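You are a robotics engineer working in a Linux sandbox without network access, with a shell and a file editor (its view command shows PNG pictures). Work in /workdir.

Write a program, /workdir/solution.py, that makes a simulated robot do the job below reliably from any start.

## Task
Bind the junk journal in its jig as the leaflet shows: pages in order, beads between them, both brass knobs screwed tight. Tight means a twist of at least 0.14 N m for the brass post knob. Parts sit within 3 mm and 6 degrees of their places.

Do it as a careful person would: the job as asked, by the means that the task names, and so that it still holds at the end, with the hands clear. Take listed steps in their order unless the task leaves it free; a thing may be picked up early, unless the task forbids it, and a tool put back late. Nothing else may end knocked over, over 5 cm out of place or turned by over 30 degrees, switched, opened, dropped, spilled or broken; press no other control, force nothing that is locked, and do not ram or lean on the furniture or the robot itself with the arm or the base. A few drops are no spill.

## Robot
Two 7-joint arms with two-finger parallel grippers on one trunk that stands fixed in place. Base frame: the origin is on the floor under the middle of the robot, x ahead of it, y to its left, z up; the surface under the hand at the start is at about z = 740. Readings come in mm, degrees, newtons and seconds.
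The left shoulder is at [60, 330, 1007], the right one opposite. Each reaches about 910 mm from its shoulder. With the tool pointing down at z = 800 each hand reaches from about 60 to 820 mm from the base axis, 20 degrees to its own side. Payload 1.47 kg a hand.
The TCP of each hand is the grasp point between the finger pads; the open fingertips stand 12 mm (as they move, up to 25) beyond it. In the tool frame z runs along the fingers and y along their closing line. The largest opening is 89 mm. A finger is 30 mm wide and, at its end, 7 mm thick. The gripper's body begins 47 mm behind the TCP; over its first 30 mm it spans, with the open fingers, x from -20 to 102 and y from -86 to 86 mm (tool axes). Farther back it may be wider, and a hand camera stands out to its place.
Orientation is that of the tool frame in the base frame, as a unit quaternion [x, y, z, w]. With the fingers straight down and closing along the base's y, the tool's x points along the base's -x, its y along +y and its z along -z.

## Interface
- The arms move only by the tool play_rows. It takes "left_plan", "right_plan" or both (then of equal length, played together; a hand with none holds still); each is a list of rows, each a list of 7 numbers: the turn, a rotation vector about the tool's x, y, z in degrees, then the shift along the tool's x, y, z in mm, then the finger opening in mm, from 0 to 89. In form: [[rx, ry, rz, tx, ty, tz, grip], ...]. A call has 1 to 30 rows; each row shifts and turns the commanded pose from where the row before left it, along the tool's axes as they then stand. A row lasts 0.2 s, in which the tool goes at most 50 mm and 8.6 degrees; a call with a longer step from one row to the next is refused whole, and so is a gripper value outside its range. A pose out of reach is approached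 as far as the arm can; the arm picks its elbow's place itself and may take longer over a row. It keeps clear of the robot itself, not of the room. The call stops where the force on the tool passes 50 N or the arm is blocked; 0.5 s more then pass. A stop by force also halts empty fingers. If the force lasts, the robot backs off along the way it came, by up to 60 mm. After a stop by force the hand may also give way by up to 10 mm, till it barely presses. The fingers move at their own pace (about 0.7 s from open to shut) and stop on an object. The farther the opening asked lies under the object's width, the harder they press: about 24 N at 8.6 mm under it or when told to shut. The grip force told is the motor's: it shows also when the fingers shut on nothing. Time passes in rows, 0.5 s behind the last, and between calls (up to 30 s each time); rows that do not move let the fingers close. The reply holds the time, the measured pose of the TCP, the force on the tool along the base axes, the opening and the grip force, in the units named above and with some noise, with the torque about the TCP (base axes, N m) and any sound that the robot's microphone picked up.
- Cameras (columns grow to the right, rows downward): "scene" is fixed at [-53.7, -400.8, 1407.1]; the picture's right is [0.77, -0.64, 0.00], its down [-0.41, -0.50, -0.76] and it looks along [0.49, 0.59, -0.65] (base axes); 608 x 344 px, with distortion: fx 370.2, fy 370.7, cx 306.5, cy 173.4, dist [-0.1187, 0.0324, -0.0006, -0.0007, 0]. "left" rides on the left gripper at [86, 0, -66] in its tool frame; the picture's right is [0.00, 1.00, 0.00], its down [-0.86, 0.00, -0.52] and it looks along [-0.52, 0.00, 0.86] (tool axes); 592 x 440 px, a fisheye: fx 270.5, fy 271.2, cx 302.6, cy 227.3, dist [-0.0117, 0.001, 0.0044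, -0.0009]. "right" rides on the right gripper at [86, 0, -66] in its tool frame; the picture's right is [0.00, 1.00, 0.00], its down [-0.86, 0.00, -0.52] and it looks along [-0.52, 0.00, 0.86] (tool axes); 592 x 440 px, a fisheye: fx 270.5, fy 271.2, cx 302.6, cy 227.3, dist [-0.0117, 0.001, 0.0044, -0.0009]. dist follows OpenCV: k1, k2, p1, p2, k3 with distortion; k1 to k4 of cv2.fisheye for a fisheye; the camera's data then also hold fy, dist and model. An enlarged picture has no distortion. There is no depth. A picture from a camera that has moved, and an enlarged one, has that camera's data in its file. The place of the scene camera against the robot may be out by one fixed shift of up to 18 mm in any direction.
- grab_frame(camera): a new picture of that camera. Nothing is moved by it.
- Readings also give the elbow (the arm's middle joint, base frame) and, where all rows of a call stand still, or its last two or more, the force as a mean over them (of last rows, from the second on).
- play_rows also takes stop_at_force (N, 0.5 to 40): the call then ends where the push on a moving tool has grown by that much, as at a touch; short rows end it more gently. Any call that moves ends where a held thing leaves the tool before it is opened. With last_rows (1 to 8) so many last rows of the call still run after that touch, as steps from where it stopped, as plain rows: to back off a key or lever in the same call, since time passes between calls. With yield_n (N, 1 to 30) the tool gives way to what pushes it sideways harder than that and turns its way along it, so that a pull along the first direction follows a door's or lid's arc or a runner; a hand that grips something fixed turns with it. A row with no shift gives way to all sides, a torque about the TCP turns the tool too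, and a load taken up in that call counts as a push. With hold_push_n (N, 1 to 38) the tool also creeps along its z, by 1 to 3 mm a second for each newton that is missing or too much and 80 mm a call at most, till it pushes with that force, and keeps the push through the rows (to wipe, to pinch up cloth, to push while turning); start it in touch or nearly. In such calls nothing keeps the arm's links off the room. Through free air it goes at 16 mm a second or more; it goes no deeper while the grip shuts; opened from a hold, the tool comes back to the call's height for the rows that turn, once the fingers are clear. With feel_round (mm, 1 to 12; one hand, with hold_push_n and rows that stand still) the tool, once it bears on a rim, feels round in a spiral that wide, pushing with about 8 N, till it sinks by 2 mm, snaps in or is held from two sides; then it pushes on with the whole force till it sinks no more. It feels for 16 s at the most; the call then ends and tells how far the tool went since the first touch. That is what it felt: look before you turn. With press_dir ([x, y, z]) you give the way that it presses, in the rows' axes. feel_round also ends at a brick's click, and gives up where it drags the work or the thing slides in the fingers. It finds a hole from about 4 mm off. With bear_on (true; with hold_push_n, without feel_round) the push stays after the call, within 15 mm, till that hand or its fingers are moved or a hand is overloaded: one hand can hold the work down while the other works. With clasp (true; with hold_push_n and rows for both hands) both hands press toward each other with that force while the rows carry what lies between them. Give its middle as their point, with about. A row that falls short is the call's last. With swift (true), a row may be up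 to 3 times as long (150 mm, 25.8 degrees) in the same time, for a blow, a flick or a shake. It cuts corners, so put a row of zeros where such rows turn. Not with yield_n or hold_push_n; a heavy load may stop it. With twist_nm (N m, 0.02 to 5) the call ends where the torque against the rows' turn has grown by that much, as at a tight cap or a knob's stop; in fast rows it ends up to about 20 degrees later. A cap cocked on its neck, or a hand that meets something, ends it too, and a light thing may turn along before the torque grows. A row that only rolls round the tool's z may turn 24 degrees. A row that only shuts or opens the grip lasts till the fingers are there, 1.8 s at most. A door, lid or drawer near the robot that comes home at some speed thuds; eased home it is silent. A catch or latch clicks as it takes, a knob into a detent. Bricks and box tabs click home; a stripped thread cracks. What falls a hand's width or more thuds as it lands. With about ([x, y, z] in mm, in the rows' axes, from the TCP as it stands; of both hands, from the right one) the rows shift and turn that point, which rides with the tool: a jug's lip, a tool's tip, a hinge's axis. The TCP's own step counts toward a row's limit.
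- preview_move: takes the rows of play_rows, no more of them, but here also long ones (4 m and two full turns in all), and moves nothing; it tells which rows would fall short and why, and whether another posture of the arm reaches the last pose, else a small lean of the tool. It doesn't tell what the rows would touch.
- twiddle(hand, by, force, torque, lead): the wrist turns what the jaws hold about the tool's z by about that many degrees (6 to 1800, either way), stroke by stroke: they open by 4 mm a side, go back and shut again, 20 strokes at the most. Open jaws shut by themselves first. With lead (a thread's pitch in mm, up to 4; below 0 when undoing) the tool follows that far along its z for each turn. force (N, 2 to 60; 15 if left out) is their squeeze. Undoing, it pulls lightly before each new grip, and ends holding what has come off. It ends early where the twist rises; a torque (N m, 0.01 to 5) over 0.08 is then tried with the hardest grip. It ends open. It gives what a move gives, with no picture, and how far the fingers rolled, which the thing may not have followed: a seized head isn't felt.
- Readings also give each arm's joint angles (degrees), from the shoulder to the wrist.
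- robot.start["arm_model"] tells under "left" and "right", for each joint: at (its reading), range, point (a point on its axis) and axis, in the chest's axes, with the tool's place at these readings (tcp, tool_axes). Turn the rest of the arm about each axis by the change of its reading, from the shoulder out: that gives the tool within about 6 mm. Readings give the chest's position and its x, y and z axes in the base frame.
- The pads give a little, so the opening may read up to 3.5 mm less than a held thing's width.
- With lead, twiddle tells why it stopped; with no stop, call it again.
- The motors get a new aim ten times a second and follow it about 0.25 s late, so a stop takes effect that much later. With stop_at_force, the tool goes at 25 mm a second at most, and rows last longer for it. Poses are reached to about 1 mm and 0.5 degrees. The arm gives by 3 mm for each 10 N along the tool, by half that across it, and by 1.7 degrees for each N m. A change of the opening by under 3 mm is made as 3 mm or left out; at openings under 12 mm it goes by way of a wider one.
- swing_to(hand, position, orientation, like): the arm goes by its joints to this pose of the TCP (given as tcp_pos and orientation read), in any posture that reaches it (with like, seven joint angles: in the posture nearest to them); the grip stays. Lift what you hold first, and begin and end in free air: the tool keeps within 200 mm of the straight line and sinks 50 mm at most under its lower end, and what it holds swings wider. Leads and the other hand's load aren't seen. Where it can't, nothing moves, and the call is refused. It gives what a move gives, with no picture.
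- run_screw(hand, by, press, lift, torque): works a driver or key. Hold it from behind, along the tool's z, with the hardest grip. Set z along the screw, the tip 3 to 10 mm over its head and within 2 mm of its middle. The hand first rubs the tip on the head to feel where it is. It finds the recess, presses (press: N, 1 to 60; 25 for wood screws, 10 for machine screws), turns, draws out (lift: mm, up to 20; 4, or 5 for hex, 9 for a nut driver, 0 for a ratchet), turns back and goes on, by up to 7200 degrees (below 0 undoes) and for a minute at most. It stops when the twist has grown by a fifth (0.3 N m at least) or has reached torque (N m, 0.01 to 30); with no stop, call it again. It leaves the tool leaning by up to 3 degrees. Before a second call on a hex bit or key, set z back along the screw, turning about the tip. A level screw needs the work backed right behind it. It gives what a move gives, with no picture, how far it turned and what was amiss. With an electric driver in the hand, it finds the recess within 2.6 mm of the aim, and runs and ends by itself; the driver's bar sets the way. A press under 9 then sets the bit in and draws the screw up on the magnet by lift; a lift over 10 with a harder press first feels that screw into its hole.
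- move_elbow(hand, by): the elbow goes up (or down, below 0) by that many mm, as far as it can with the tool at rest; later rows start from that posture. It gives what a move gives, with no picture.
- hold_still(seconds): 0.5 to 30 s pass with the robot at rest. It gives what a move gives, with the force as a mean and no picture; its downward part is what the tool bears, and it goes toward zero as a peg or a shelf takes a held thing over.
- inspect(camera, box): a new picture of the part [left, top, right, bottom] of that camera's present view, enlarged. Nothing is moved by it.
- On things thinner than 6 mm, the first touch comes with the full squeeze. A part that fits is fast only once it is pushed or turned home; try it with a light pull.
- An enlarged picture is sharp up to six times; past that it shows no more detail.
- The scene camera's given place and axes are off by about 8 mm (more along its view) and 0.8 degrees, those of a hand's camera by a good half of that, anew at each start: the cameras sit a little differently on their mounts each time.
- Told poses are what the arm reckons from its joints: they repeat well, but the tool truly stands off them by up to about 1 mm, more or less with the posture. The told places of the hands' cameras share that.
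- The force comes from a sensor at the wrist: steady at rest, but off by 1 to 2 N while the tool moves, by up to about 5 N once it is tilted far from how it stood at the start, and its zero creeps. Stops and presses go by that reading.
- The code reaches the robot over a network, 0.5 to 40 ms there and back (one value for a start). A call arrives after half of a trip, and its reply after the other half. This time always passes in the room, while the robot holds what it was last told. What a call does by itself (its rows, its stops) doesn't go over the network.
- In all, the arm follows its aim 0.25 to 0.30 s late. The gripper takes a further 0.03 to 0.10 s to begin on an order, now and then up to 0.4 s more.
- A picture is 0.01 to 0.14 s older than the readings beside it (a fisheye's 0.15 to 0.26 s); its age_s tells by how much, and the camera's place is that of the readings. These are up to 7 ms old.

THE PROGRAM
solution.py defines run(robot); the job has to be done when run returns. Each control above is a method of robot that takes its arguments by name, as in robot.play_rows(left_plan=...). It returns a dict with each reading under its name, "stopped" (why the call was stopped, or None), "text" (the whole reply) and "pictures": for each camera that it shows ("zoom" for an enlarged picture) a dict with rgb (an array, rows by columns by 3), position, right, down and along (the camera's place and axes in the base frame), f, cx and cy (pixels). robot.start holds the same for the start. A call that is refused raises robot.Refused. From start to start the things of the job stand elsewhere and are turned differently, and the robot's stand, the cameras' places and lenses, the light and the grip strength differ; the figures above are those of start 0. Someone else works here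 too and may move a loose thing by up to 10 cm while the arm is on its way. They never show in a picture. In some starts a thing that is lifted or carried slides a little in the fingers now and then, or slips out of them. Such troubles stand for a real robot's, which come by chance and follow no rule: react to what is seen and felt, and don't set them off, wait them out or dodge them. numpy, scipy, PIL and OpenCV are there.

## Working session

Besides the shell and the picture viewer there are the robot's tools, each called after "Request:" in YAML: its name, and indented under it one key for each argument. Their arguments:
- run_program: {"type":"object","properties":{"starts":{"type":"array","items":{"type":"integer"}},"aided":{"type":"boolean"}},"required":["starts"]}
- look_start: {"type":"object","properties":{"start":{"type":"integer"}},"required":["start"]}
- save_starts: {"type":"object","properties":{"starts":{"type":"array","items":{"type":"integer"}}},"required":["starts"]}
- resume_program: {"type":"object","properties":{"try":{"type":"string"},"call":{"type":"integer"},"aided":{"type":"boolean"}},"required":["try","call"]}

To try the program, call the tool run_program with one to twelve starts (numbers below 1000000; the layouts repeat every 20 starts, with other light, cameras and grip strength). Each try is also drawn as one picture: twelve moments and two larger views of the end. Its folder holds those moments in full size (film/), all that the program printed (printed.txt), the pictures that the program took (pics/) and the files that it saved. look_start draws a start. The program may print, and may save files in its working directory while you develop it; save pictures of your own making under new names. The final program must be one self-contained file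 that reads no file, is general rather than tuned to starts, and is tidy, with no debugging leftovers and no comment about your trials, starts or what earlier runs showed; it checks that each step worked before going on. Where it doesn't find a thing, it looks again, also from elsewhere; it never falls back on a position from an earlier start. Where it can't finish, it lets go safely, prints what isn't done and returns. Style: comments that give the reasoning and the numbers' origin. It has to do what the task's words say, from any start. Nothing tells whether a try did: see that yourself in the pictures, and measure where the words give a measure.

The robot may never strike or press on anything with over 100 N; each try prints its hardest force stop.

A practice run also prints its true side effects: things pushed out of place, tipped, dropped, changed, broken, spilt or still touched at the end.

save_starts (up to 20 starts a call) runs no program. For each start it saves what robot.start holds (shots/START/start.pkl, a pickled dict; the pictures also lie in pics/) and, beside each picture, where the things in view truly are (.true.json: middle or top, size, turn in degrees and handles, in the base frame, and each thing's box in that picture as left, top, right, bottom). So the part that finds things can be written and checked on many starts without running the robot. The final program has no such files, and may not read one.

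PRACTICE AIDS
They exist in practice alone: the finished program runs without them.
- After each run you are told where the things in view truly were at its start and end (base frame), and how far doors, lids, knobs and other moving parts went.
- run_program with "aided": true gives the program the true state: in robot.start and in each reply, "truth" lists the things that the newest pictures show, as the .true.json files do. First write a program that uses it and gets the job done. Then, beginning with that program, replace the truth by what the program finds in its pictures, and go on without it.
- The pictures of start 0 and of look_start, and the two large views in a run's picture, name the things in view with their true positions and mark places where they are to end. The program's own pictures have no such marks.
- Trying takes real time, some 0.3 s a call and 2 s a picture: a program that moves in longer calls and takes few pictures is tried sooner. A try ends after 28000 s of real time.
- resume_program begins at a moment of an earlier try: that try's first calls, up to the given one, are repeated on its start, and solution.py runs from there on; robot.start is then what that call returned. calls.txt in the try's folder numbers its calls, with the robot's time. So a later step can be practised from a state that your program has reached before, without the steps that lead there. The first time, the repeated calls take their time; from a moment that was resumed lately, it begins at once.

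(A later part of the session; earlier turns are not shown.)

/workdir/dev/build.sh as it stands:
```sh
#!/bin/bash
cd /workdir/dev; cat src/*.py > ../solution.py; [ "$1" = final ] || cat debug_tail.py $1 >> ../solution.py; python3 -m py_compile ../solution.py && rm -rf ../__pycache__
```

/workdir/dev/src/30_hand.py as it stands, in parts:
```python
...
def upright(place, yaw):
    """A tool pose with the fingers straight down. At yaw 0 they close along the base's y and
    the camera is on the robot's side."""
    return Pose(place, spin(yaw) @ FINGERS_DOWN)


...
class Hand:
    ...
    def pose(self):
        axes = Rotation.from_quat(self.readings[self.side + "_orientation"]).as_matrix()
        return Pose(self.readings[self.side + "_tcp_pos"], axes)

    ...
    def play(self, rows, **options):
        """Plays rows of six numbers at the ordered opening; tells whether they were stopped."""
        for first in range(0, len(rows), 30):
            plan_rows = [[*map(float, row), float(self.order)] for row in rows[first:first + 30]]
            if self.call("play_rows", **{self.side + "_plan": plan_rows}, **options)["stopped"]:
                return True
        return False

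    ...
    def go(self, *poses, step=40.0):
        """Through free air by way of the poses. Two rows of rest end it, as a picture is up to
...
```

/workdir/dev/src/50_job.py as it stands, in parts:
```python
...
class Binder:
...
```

```bash
cd /workdir/dev; cat src/40_measure.py src/50_job.py debug_tail.py vz.py t_find.py
```

```text
# --------------------------------------------------------------------------------------
# Measuring things in close-ups
# --------------------------------------------------------------------------------------

def outline_of(part):
    if isinstance(part, Leaf):
        return partial(leaf_outline, part)
    return bead_outline if part is BEAD else knob_outline


def extent(part):
    """Points round a part, in its own frame, for framing a close-up."""
    if isinstance(part, Leaf):
        (x0, y0), (x1, y1) = part.corners
        return np.array([[x, y, 0.0] for x in (x0, x1) for y in (y0, y1)])
    return ring([0, 0, 0], part.radius, 4)[0]


def handle(part):
    """The point between the fingertips when the part is held, in the part's frame."""
    if isinstance(part, Leaf):
        return np.array([0.0, BUTTON_Y, TIP_GAP])
    return np.array([0.0, 0.0, TIP_GAP - part.height + (1.5 if part is KNOB else 0.0)])


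def grasp(part):
    """The tool's pose in the frame of the part that it holds. The fingers close along a leaf's
    length, so that its weight cannot pivot it between them."""
    return upright(handle(part) + [0, 0, finger_reach(2 * part.radius)], 0.0)


def measure(view, part, guess, span, spread, turns=(0.0,)):
    """The part's pose, from a guess within `span` mm; None unless its edges bear it out."""
    outline = outline_of(part)
    pivot = Pose(leaf_middle(part) if isinstance(part, Leaf) else [0, 0, 0])
    starts = [guess @ pivot @ Pose([0, 0, 0], spin(a)) @ pivot.inverse() for a in turns]
    start = search(view, outline, starts, span, max(0.5, span / 12))
    pose = fit([view], outline, start, spread, (2.0, 1.2, 0.7, 0.4))
    shares = support(view, outline, pose)
    return pose if np.sort(shares)[-2:].min() > 0.55 and shares.mean() > 0.55 else None


def measure_posts(view, jig, bare, span):
    """The jig's pose from its two posts, of which `bare` mm show; None if one is not there."""
    outline = partial(posts_outline, bare=bare)
    starts = [Pose(jig.p, spin(a) @ jig.R) for a in np.arange(-span, span + 0.1, 1.0)]
    pose = fit([view], outline, search(view, outline, starts, span, 0.5), (3, 3, 0, 0, 0, 3),
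               (0.9, 0.6, 0.4))
    return pose if support(view, outline, pose).reshape(2, 2).mean(1).min() > 0.45 else None


def measure_post(view, top, bare):
    """The place of one post's top, from a guess within 4 mm; None if it is not there."""
    outline = partial(post_outline, bare=bare)
    pose = fit([view], outline, search(view, outline, [Pose(top)], 4.0, 0.4), (3, 3, 0, 0, 0, 0),
               (0.8, 0.5, 0.4))
    return pose.p if support(view, outline, pose).mean() > 0.5 else None


def solve_mount(mount, sightings, leaf_z):
    """The camera's true pose on the tool, from sightings (tool pose, leaf's pose in the camera)
    of one level leaf whose height was felt. Returns it with each sighting's misfit in mm."""
    middle = Pose(leaf_middle(CREAM))
    first = sightings[0][0] @ mount @ sightings[0][1] @ middle

    def misfits(x):
        leaf = Pose([first.p[0] + x[6], first.p[1] + x[7], leaf_z], spin(first.yaw + x[8]))
        offs = [leaf.inverse() @ tool @ mount.moved(x) @ seen @ middle for tool, seen in sightings]
        # Readings and fits are good to about 0.1 mm and 0.06 degrees: a degree weighs 1.5 mm.
        return np.array([[*off.p, *1.5 * Rotation.from_matrix(off.R).as_rotvec(degrees=True)]
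                         for off in offs])

    x = least_squares(lambda x: misfits(x).ravel(), np.zeros(9), loss="soft_l1", f_scale=0.2).x
    return mount.moved(x), np.abs(misfits(x)).max(1)


# --------------------------------------------------------------------------------------
# The job. The left hand builds.
# --------------------------------------------------------------------------------------

class Binder:
    def __init__(self, robot):
        readings = dict(robot.start)
        self.left, self.right = Hand(robot, readings, "left"), Hand(robot, readings, "right")
        self.jig = None                 # pose of the back cover
        self.top_leaf, self.level = BACK, 0.0       # the uppermost leaf and its top's height
        self.places = {}                # where each loose leaf was last seen
        self.spot = {}                  # where to look first for the next bead or knob

    # ---- getting about ----

    @property
    def travel_z(self):
        """The TCP's height at which fingers and load pass over the posts."""
        return BACK_Z + POST_HEIGHT + POST_GAP + finger_reach(20.0) + 4.0

    def travel(self, hand, target, step=40.0):
        """Up, across above the posts, and down to the target."""
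        z = self.travel_z
        way = [at_height(hand.pose, z)] if hand.pose.p[2] < z - 3.0 else []
        if target.p[2] < z - 3.0:
            way.append(at_height(target, z))
        hand.go(*way, target, step=step)

    def look_down_on(self, place, height, yaw=0.0):
        """Takes the left camera `height` mm over the place, tilted a little past it."""
        z = max(place[2] + height - 66.0, self.travel_z)
        ahead = spin(yaw) @ [86.0 - 0.3 * height, 0.0, 0.0]
        target = self.left.within_reach(np.array([*(place + ahead)[:2], z]))
        self.travel(self.left, upright(target, yaw))

    # ---- survey ----

    def first_look(self):
        view = self.left.view(self.left.robot.start["pictures"]["left"])
        found = find_leaves(view, LEAVES + (BACK,), view.tool.p, np.array([260.0, 560.0]), TRAY_Z + 4)
        self.places = {leaf: pose for leaf, (score, pose) in found.items() if score > 0.65}
        self.jig = at_height(self.places.pop(BACK), BACK_Z)

    def sight_leaf(self, leaf):
        """The rough pose of a loose leaf from a wide picture over where it was last seen."""
        near = self.places[leaf](leaf_middle(leaf))
        self.look_down_on(near, 260.0)
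        view = self.left.wide()
        score, pose = find_leaves(view, [leaf], near, np.array([170.0, 190.0]), TRAY_Z + leaf.height)[leaf]
        trace_log('sight', leaf.name, score, pose.p, pose.yaw)
        if score < 0.7:
            raise Miss(f"the {leaf.name} is not where it was")
        self.places[leaf] = pose
        return pose

    def calibrate(self, leaf):
        hand = self.left
        pose = self.sight_leaf(leaf)
        sightings = []
        for yaw, height in ((0, 180), (0, 260), (60, 180), (130, 180), (130, 240), (20, 180)):
            self.look_down_on(pose(leaf_middle(leaf)), height, yaw)
            view = hand.close_up(pose(extent(leaf)), 14.0)
            seen = measure(view, leaf, pose, 14.0, (8, 8, 8, 2, 2, 5), (-4, -2, 0, 2, 4))
            if seen:
                seen = fit([view], outline_of(leaf), seen, (8, 8, 8, 2, 2, 5), (0.5, 0.4))
                pose = Pose(seen.p, spin(seen.yaw))
                sightings.append((view.tool, view.camera.inverse() @ seen))
        if len(sightings) < 5:
            raise Miss(f"the {leaf.name} did not show well enough to calibrate the camera")
        mount, misfit = solve_mount(hand.mount, sightings, pose.p[2])
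        pose = sightings[-1][0] @ mount @ sightings[-1][1]
        hand.order = 14.0
        over = upright([*pose([0.0, BUTTON_Y, 0.0])[:2], TRAY_Z + leaf.height + leaf.button_height + finger_reach(14.0)], 20.0)
        self.travel(hand, raised(over, 7.0))
        touched = hand.feel(raised(over, -6.0), 1.0, 2.0)
        leaf_z = hand.pose.p[2] - finger_reach(14.0) - leaf.button_height
        hand.order = 50.0
        hand.go(raised(over, 20.0))
        trace_log('calib', misfit, leaf_z, touched)
        if not touched or np.sort(misfit)[-2] > 0.6:
            raise Miss("the camera's calibration does not add up")
        hand.mount, _ = solve_mount(mount, sightings, leaf_z)
        trace_log('mount', hand.mount.p, hand.mount.R[:, 2])

    def locate_jig(self):
        hand, leaf = self.left, self.top_leaf
        near = self.jig(leaf_middle(leaf))
        self.look_down_on(near, 260.0)
        z = BACK_Z + self.level
        score, pose = find_leaves(hand.wide(), [leaf], near, np.array([180.0, 200.0]), z)[leaf]
        self.look_down_on(pose([0.0, -30.0, 0.0]), 190.0, 20.0)
        view = hand.close_up([*pose(extent(leaf)), *at_height(pose, BACK_Z)([[x, 0, POST_HEIGHT] for x in POST_X])], 12.0)
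        if leaf is BACK:
            starts = [Pose(pose.p, spin(a) @ pose.R) for a in range(-5, 6)]
            pose = fit([view], jig_outline, search(view, jig_outline, starts, 9.0, 0.75), (3, 3, 0, 0, 0, 3))
        else:
            pose = measure(view, leaf, pose, 9.0, (3, 3, 1, 0, 0, 3), (-4, -2, 0, 2, 4))
        jig = pose and measure_posts(view, at_height(pose, BACK_Z), self.bare, 2.0)
        trace_log('jig', score, pose and pose.p, jig and jig.p, jig and jig.yaw)
        if not jig:
            raise Miss("the jig's posts were not found")
        self.jig = jig

    @property
    def bare(self):
        """How much of a post's length is sure to show above the beads."""
        return float(np.clip(POST_HEIGHT - self.level - BEAD.height - 3.0, 7.0, 25.0))

    def post_top(self, post):
        return self.jig([POST_X[post], 0.0, POST_HEIGHT])

    # ---- picking up ----

    def sight_puck(self, puck):
        near = self.spot[puck]
        self.look_down_on(near, 230.0)
        view = self.left.wide()
        seen = {p: find_pucks(view, p, near, (190.0, 260.0), TRAY_Z + p.height) for p in (BEAD, KNOB)}
        trace_log('pucks', [(round(s, 2), *p[:2].astype(int).tolist()) for s, p in seen[puck][:12]])
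        best = [p for s, p in seen[puck] if s > 0.4 * seen[puck][0][0] and np.linalg.norm((p - self.jig([0, -50, 0]))[:2]) > 110]
        best.sort(key=self.left.stretch)
        self.spot[puck] = np.mean(best, axis=0)
        return Pose(best[0])

    def take(self, part):
        hand = self.left
        pose = self.sight_leaf(part) if isinstance(part, Leaf) else self.sight_puck(part)
        hand.order = 2 * part.radius + 8.0
        rise = 22.0 + (part.button_height if isinstance(part, Leaf) else part.height)
        self.travel(hand, raised(pose @ grasp(part), rise))
        view = hand.close_up(pose(extent(part)), 12.0)
        if isinstance(part, Leaf):
            seen = measure(view, part, pose, 9.0, (3, 3, 2, 0, 0, 3), (-4, -2, 0, 2, 4))
        else:
            seen = measure(view, part, pose, 7.0, (3, 3, 2, 0, 0, 0))
        trace_log('take', part.name, pose.p, seen and seen.p, seen and seen.yaw)
        if not seen:
            raise Miss(f"the {part.name} did not show from close by")
        target = seen @ grasp(part)
        hand.go(raised(target, rise - 18.0))
        touched = hand.feel(target, 2.0, 3.0)
        hand.grip(2 * part.radius - 9.0)
        trace_log('grip', touched, hand.pose.p - target.p, hand.opening, hand.readings['left_force'])
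        if not hand.holds(part):
            raise Miss(f"the {part.name} is not in the fingers")
        return hand.pose.inverse() @ seen

    # ---- threading ----

    def thread(self, part, post, held):
        hand = self.left
        is_leaf = isinstance(part, Leaf)

        def over_posts(gap):
            x = 0.0 if is_leaf else POST_X[post]
            return self.jig @ Pose([x, 0.0, POST_HEIGHT + gap + part.height])

        aside = Pose([0.0, -45.0, 0.0] if is_leaf else [18.0, 0.0, 0.0])
        self.travel(hand, over_posts(POST_GAP) @ aside @ held.inverse(), step=30.0)
        guess = hand.pose @ held
        tops = [self.post_top(i) for i in ((0, 1) if is_leaf else (post,))]
        view = hand.close_up([*guess(extent(part)), *tops, *(np.array(tops) - [0, 0, self.bare])], 5.0)
        seen = measure(view, part, guess, 4.0, (3, 3, 2, 2, 2, 3) if is_leaf else (3, 3, 1, 0, 3, 0))
        if not seen or not hand.holds(part):
            raise Miss(f"the {part.name} is no longer square in the fingers")
        was, held = held, hand.pose.inverse() @ seen
        before = self.jig
        if is_leaf:
            jig = measure_posts(view, self.jig, min(self.bare, 9.0), 3.0)
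        else:
            top = measure_post(view, tops[0], min(self.bare, 15.0))
            jig = None if top is None else Pose(self.jig.p + top - tops[0], self.jig.R)
        if not jig:
            raise Miss("the posts are not where they were")
        self.jig = jig
        trace_log('held', held.p, held.p - was.p, Rotation.from_matrix(seen.R @ guess.R.T).as_rotvec(degrees=True), 'jig', jig.p - before.p, jig.yaw - before.yaw)

        def tool(gap):
            return over_posts(gap) @ held.inverse()

        hand.go(tool(POST_GAP - 2.0), tool(6.0))
        caught = hand.settle(tool(0.0), 6.0)
        trace_log('settled', caught, (hand.pose @ held).p - over_posts(0.0).p, (hand.pose @ held).yaw - self.jig.yaw)
        if part is KNOB:
            return held
        caught = caught or hand.feel(tool(-6.0), 1.0, 3.0)
        seat = self.level + (BEAD.height if is_leaf else 0.0) - POST_HEIGHT
        if seat < -12.0:
            caught = caught or hand.feel(tool(seat + 4.0), 4.0, 4.0)
        caught = caught or hand.feel(tool(seat - 4.0), 1.0, 3.0)
        off = (hand.pose @ held).p - over_posts(seat).p
        trace_log('seated', caught, off, hand.readings['left_force'])
        if not caught or abs(off[2]) > 2.5:
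            raise Miss(f"the {part.name} did not slide down to its seat")
        hand.grip(2 * part.radius + 8.0)
        hand.go(at_height(hand.pose, self.travel_z))

    def bind(self):
        self.first_look()
        self.calibrate(BLUE)
        self.locate_jig()
        self.spot = {puck: self.places[FRONT](leaf_middle(FRONT)) + [-70, -60, 0] for puck in (BEAD, KNOB)}
        for leaf in LEAVES:
            if leaf not in self.places:
                self.places[leaf] = self.places[BLUE]
            for post in (0, 1):
                self.thread(BEAD, post, self.take(BEAD))
            self.thread(leaf, None, self.take(leaf))
            self.top_leaf, self.level = leaf, self.level + BEAD.height + leaf.height


def run(robot):
    Binder(robot).bind()


# ===== development only =====
import pickle as _pk, time as _time
_n = [0]
def trace_log(*a):
    def f(x):
        if isinstance(x, np.ndarray): return np.array2string(x, precision=2, suppress_small=True, max_line_width=300)
        if isinstance(x, float): return '%.2f' % x
        return str(x)
    print('#%d' % _n[0], *map(f, a), flush=True)
_call = Hand.call
def _logged(self, control, **arguments):
    _n[0] += 1
    reply = _call(self, control, **arguments)
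    if reply.get('pictures'):
        pic = list(reply['pictures'].values())[0]
        _pk.dump(dict(lens={k: v for k, v in pic.items() if k != 'rgb'}, tool=(self.pose.p, self.pose.R), opening=self.opening, mount=(self.mount.p, self.mount.R)), open('v%03d.pkl' % _n[0], 'wb'))
    if reply.get('stopped') and 'as much as was asked' not in reply['stopped']: trace_log('STOP', reply['stopped'])
    for line in reply['text'].split('\n'):
        if any(w in line for w in ('sound', 'hear', 'thud', 'click', 'crack')): trace_log('SOUND', line)
    return reply
Hand.call = _logged
import pickle, cv2, numpy as np, glob, sys
np.set_printoptions(suppress=True,linewidth=200,precision=2)
import types
S=types.ModuleType('S'); sys.modules['S']=S
exec(compile(''.join(open(f).read() for f in sorted(glob.glob('/workdir/dev/src/*.py'))),'S','exec'),S.__dict__)
from S import *
A0=np.array([[0,1,0],[-.8562,0,-.5166],[-.5166,0,.8562]]).T
M0=Pose([86,0,-66.4],Rotation.from_matrix(A0).as_matrix())
def wr(name,im): cv2.imwrite('/workdir/view/'+name+'.png',np.ascontiguousarray(im[...,::-1]).astype(np.uint8) if im.ndim==3 else im)
def oldview(path,mount,opening=89):
    r=pickle.load(open(path,'rb')); return View(list(r['pictures'].values())[0],Pose(*r['pose']),opening,mount)
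def draw(view,items,k=1,crop=None):
    im=cv2.resize(view.rgb,None,fx=k,fy=k,interpolation=cv2.INTER_CUBIC).clip(0,255).astype(np.uint8)
    for outline,pose in items:
        P,uv,n,g=visible_edges(view,outline,pose)
        for p,gi in zip(uv,g):
            q=np.round((p+.5)*k-.5).astype(int); im[max(q[1],0):q[1]+1+(k>1),max(q[0],0):q[0]+1+(k>1)]=[(255,0,0),(255,0,255),(0,255,0),(0,255,255)][gi%4]
    return im
from vz import *
import json,time
def startview(i,h='left'):
    d=pickle.load(open(f'/workdir/shots/{i}/start.pkl','rb'))
    return View(d['pictures'][h],Pose(d[h+'_tcp_pos'],Rotation.from_quat(d[h+'_orientation']).as_matrix()),89,M0)
def truth(i):
    th={}
    for c in ('scene','left','right'):
        for t in json.load(open(f'/workdir/shots/{i}/pics/000_{c}.true.json'))['things']: th[(t['name'],tuple(t['centre']))]=t
    return list(th.values())
if __name__=='__main__':
  for i in range(20):
    v=startview(i); T=truth(i); t0=time.time()
    f=find_leaves(v,LEAVES+(BACK,),(440,170),np.array([260,580]),750)
    s=f'{i} %.1fs '%(time.time()-t0)
    for leaf,(sc,p) in f.items():
        if leaf is BACK: s+=f' back {sc:.2f} {p(leaf_middle(leaf))[:2].round()} {p.yaw:.0f}'; continue
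        t=[t for t in T if t['name'].split()[0]==leaf.name.split()[0]][0]
        s+=f' {leaf.name[:3]} {sc:.2f} {np.linalg.norm(p(leaf_middle(leaf))[:2]-t["centre"][:2]):.0f}/{wrap(p.yaw-90-t["yaw"]):.0f}'
    print(s)
    for puck,nm in ((BEAD,'spacer'),(KNOB,'brass')):
        c=find_pucks(v,puck,(440,170),np.array([260,580]),746+puck.height)
        tp=np.array([t['centre'][:2] for t in T if t['name'].startswith(nm)])
        good=[a for a,p in c if np.linalg.norm(tp-p[:2],axis=1).min()<12]; bad=[(round(a,2),p[:2].astype(int).tolist()) for a,p in c if np.linalg.norm(tp-p[:2],axis=1).min()>=12]
        print('     ',nm,len(good),np.round([min(good),max(good)],2) if good else None,len(bad),bad[:3])
```

```bash
cd /workdir; cat runs/011_start0/printed.txt; cat runs/011_start0/calls.txt | cut -c1-170 | head -120; ls runs/011_start0/pics
```

```text
#2 sight blue page 0.90 [425.8 620.9 748. ] -0.00
#17 calib [0.11 0.12 0.12 0.27 0.15 0.22] 747.80 True
#17 mount [ 87.51  -3.51 -70.73] [-0.52 -0.    0.85]
#21 jig 0.92 [424.61 271.34 758.  ] [424.82 271.59 758.  ] -0.30
#23 pucks [(0.65, 270, -43), (0.61, 269, -95), (0.59, 321, -95), (0.57, 321, -147), (0.56, 283, -162), (0.56, 321, -44), (0.49, 273, 21), (0.49, 339, 1), (0.44, 271, 60), (0.32, 322, 59)]
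#25 take bead [271.8  60.9 755. ] [272.03  61.35 753.94] -0.00
#28 grip False [ 0.37 -1.15 -0.24] 18.80 [-0.1, -0.6, 3.5]
#30 held [-0.04 -0.03 17.3 ] [-0.38 -1.14  0.24] [ 0.   -0.16  0.  ] jig [0.13 0.39 0.  ] 0.00
#36 settled False [0.49 0.41 0.6 ] -0.04
#39 seated True [ 0.03 -0.83 -1.  ] [0.2, 0.2, 0.5]
#43 pucks [(0.61, 269, -43), (0.59, 268, -95), (0.51, 281, -162), (0.49, 320, -44), (0.47, 320, -95), (0.46, 272, 21), (0.43, 319, -147), (0.38, 338, 1), (0.29, 322, 59)]
#45 take bead [272.8  21.8 755. ] [274.65  22.58 753.5 ] -0.00
#48 grip False [0.75 0.42 0.4 ] 18.80 [0.4, 0.0, 0.9]
#50 held [ 0.38 -0.02 17.45] [-0.38  0.4  -0.25] [ 0.   -0.36 -0.  ] jig [-0.18 -0.03  0.  ] 0.00
#56 settled False [ 0.55 -0.21  0.05] 0.30
#59 seated True [ 0.15 -0.4  -1.25] [0.3, -0.2, 0.4]
#63 sight cream page 0.90 [425.8 467.9 748. ] -0.00
#65 take cream page [425.8 467.9 748. ] [428.7  469.1  747.74] -0.43
#68 grip False [0.19 0.19 0.33] 24.00 [0.4, -0.3, 0.7]
#70 held [ 0.66 91.87 26.13] [ 0.16 -0.09  0.22] [-0.16  0.17  0.02] jig [-1.2  -1.83  0.  ] 0.88
#76 settled False [ 1.16 -0.01  0.06] -0.41
#79 seated True [-0.58  0.25  0.25] [-0.1, 0.1, 0.9]
#83 pucks [(0.59, 282, -161), (0.57, 269, -94), (0.53, 269, -43), (0.49, 320, -146), (0.46, 320, -95), (0.41, 321, -43), (0.37, 322, 60), (0.35, 338, 2)]
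#85 take bead [322.8   60.02 755.  ] [323.91  61.14 753.72] -0.00
#88 grip True [ 0.29 -0.94  0.18] 18.80 [-0.2, -0.4, 1.7]
#90 held [-0.47 -0.06 17.88] [-0.73 -1.03  0.4 ] [-0.   -0.37 -0.  ] jig [-0.11  0.27  0.  ] 0.00
#96 settled False [-0.03 -0.1   0.31] 0.33
#98 seated True [ 0.18 -0.91 42.01] [0.0, 0.4, 1.3]
Traceback (most recent call last):
  File "solution.py", line 981, in run
    Binder(robot).bind()
    ~~~~~~~~~~~~~~~~~~^^
  File "solution.py", line 975, in bind
    self.thread(BEAD, post, self.take(BEAD))
    ~~~~~~~~~~~^^^^^^^^^^^^^^^^^^^^^^^^^^^^^
  File "solution.py", line 962, in thread
    raise Miss(f"the {part.name} did not slide down to its seat")
<run_path>.Miss: the bead did not slide down to its seat
1 8.6 s play_rows
2 8.6 s grab_frame
3 10.4 s play_rows
4 10.4 s inspect
5 11.9 s play_rows
6 11.9 s inspect
7 14.6 s play_rows
8 14.6 s inspect
9 17.5 s play_rows
10 17.5 s inspect
11 18.9 s play_rows
12 19.0 s inspect
13 22.8 s play_rows
14 22.9 s inspect
15 24.8 s play_rows
16 27.5 s play_rows
17 28.7 s play_rows
18 31.7 s play_rows
19 31.7 s grab_frame
20 33.5 s play_rows
21 33.5 s inspect
22 36.3 s play_rows
23 36.3 s grab_frame
24 38.8 s play_rows
25 38.9 s inspect
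26 40.0 s play_rows
27 42.0 s play_rows
28 43.2 s play_rows
29 46.9 s play_rows
30 46.9 s inspect
31 48.4 s play_rows
32 49.1 s play_rows
33 49.9 s play_rows
34 50.6 s play_rows
35 51.4 s play_rows
36 52.1 s play_rows
37 54.1 s play_rows
38 57.5 s play_rows
39 59.5 s play_rows
40 60.6 s play_rows
41 62.2 s play_rows
42 65.0 s play_rows
43 65.0 s grab_frame
44 67.1 s play_rows
45 67.1 s inspect
46 68.3 s play_rows
47 70.3 s play_rows
48 71.5 s play_rows
49 75.4 s play_rows
50 75.4 s inspect
51 76.8 s play_rows
52 77.6 s play_rows
53 78.4 s play_rows
54 79.1 s play_rows
55 79.9 s play_rows
56 80.6 s play_rows
57 82.6 s play_rows
58 86.0 s play_rows
59 88.0 s play_rows
60 89.1 s play_rows
61 90.7 s play_rows
62 92.6 s play_rows
63 92.7 s grab_frame
64 94.8 s play_rows
65 94.8 s inspect
66 96.1 s play_rows
67 98.0 s play_rows
68 99.2 s play_rows
69 102.8 s play_rows
70 102.8 s inspect
71 104.4 s play_rows
72 105.2 s play_rows
73 105.9 s play_rows
74 106.7 s play_rows
75 107.5 s play_rows
76 108.2 s play_rows
77 110.2 s play_rows
78 113.1 s play_rows
79 114.8 s play_rows
80 116.0 s play_rows
81 117.3 s play_rows
82 119.7 s play_rows
83 119.7 s grab_frame
84 122.0 s play_rows
85 122.0 s inspect
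86 123.2 s play_rows
87 125.6 s play_rows
88 126.8 s play_rows
89 130.1 s play_rows
90 130.1 s inspect
91 131.6 s play_rows
92 132.3 s play_rows
93 133.1 s play_rows
94 133.8 s play_rows
95 134.6 s play_rows
96 135.3 s play_rows
97 137.3 s play_rows
98 138.5 s play_rows
000_left.json
000_left.png
000_right.json
000_right.png
000_scene.json
000_scene.png
003_left.json
003_left.png
005_zoom.json
005_zoom.png
007_zoom.json
007_zoom.png
010_zoom.json
010_zoom.png
012_zoom.json
012_zoom.png
014_zoom.json
014_zoom.png
017_zoom.json
017_zoom.png
023_left.json
023_left.png
025_zoom.json
025_zoom.png
028_left.json
028_left.png
030_zoom.json
030_zoom.png
036_zoom.json
036_zoom.png
053_left.json
053_left.png
055_zoom.json
055_zoom.png
062_zoom.json
062_zoom.png
078_left.json
078_left.png
080_zoom.json
080_zoom.png
086_zoom.json
086_zoom.png
102_left.json
102_left.png
104_zoom.json
104_zoom.png
111_zoom.json
111_zoom.png
```

```bash
cd /workdir/dev; cat > x_id.py <<'EOF'

def run(robot):
    b = Binder(robot); h = b.left
    rng = np.random.default_rng(1)
    h.order = 18.0
    log = []
    def do(tag, rows_world, **opt):
        R = h.pose.R
        p0 = h.pose.p
        rows = [[0,0,0,*(R.T @ np.array(w, float))] for w in rows_world]
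        h.play(rows, **opt)
        log.append((tag, np.sum(rows_world, 0), p0, h.pose.p, h.pose.R, h.readings['left_force'], h.readings['left_joint angles'], h.readings['t']))
    h.go(upright([450, 270, 900], 0))
    for i in range(30):
        do('lat', [[*rng.normal(0, 0.6, 2), 0]])
    for i in range(30):
        do('latz', [[*rng.normal(0, 0.5, 2), -1.2]])
    h.go(upright([450, 270, 900], 0))
    for i in range(30):
        do('latzF', [[*rng.normal(0, 0.5, 2), -1.2]], stop_at_force=3)
    h.go(upright([450, 270, 900], 0))
    for i in range(20):
        do('zF', [[0, 0, -1.2]], stop_at_force=3)
    for k in range(3):
        h.go(upright([450, 270, 900], 0))
        for i in range(8):
            do('6x1', [[0, 0, -1.0]] * 6, stop_at_force=3)
    for k in range(3):
        h.go(upright([450, 270, 900], 0))
        for i in range(6):
            do('3x4', [[0, 0, -4.0]] * 3, stop_at_force=8)
    h.go(upright([450, 270, 900], 0))
    for i in range(20):
        do('zero', [[0, 0, 0]] * 2)
    _pk.dump(log, open('id.pkl', 'wb'))
EOF
./build.sh x_id.py
```

```text
(no output)
```

Request:
run_program:
  starts: [0]

```text
start 0: the program ran to its end; ended at 179 s after 182 calls; force stops 0; side effects: none; picture: runs/012_start0/film.png
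truly, at the start (base frame, mm): spacer bead middle [272.0, 62.0, 750.0], turned -90.0 degrees; spacer bead middle [275.0, 23.0, 750.0], turned 11.0 degrees; cream journal page middle [428.0, 418.0, 751.0], turned -90.0 degrees; spacer bead middle [271.0, -42.0, 750.0], turned -90.0 degrees; spacer bead middle [271.0, -94.0, 750.0], turned -90.0 degrees; pink journal page middle [301.0, 568.0, 751.0], turned -90.0 degrees; spacer bead middle [284.0, -161.0, 750.0], turned 76.0 degrees; spacer bead middle [324.0, 61.0, 750.0], turned -90.0 degrees; blue journal page middle [429.0, 568.0, 751.0], turned -90.0 degrees; spacer bead middle [340.0, 3.0, 750.0], turned 151.0 degrees; spacer bead middle [323.0, -43.0, 750.0], turned -90.0 degrees; brown journal page middle [300.0, 418.0, 751.0], turned -90.0 degrees; spacer bead middle [323.0, -95.0, 750.0], turned -90.0 degrees; spacer bead middle [322.0, -147.0, 750.0], turned -90.0 degrees; front cover middle [436.0, 6.0, 753.0], turned -90.0 degrees; brass post knob middle [406.0, -119.0, 752.0], turned 90.0 degrees
truly, at the end (base frame, mm): spacer bead middle [272.0, 62.0, 750.0], turned -90.0 degrees; spacer bead middle [275.0, 23.0, 750.0], turned 11.0 degrees; cream journal page middle [428.0, 418.0, 751.0], turned -90.0 degrees; spacer bead middle [271.0, -42.0, 750.0], turned -90.0 degrees; spacer bead middle [271.0, -94.0, 750.0], turned -90.0 degrees; pink journal page middle [301.0, 568.0, 751.0], turned -90.0 degrees; spacer bead middle [284.0, -161.0, 750.0], turned 76.0 degrees; spacer bead middle [324.0, 61.0, 750.0], turned -90.0 degrees; blue journal page middle [429.0, 568.0, 751.0], turned -90.0 degrees; spacer bead middle [340.0, 3.0, 750.0], turned 151.0 degrees; spacer bead middle [323.0, -43.0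, 750.0], turned -90.0 degrees; brown journal page middle [300.0, 418.0, 751.0], turned -90.0 degrees; spacer bead middle [323.0, -95.0, 750.0], turned -90.0 degrees; spacer bead middle [322.0, -147.0, 750.0], turned -90.0 degrees; front cover middle [436.0, 6.0, 753.0], turned -90.0 degrees; brass post knob middle [406.0, -119.0, 752.0], turned 90.0 degrees
```

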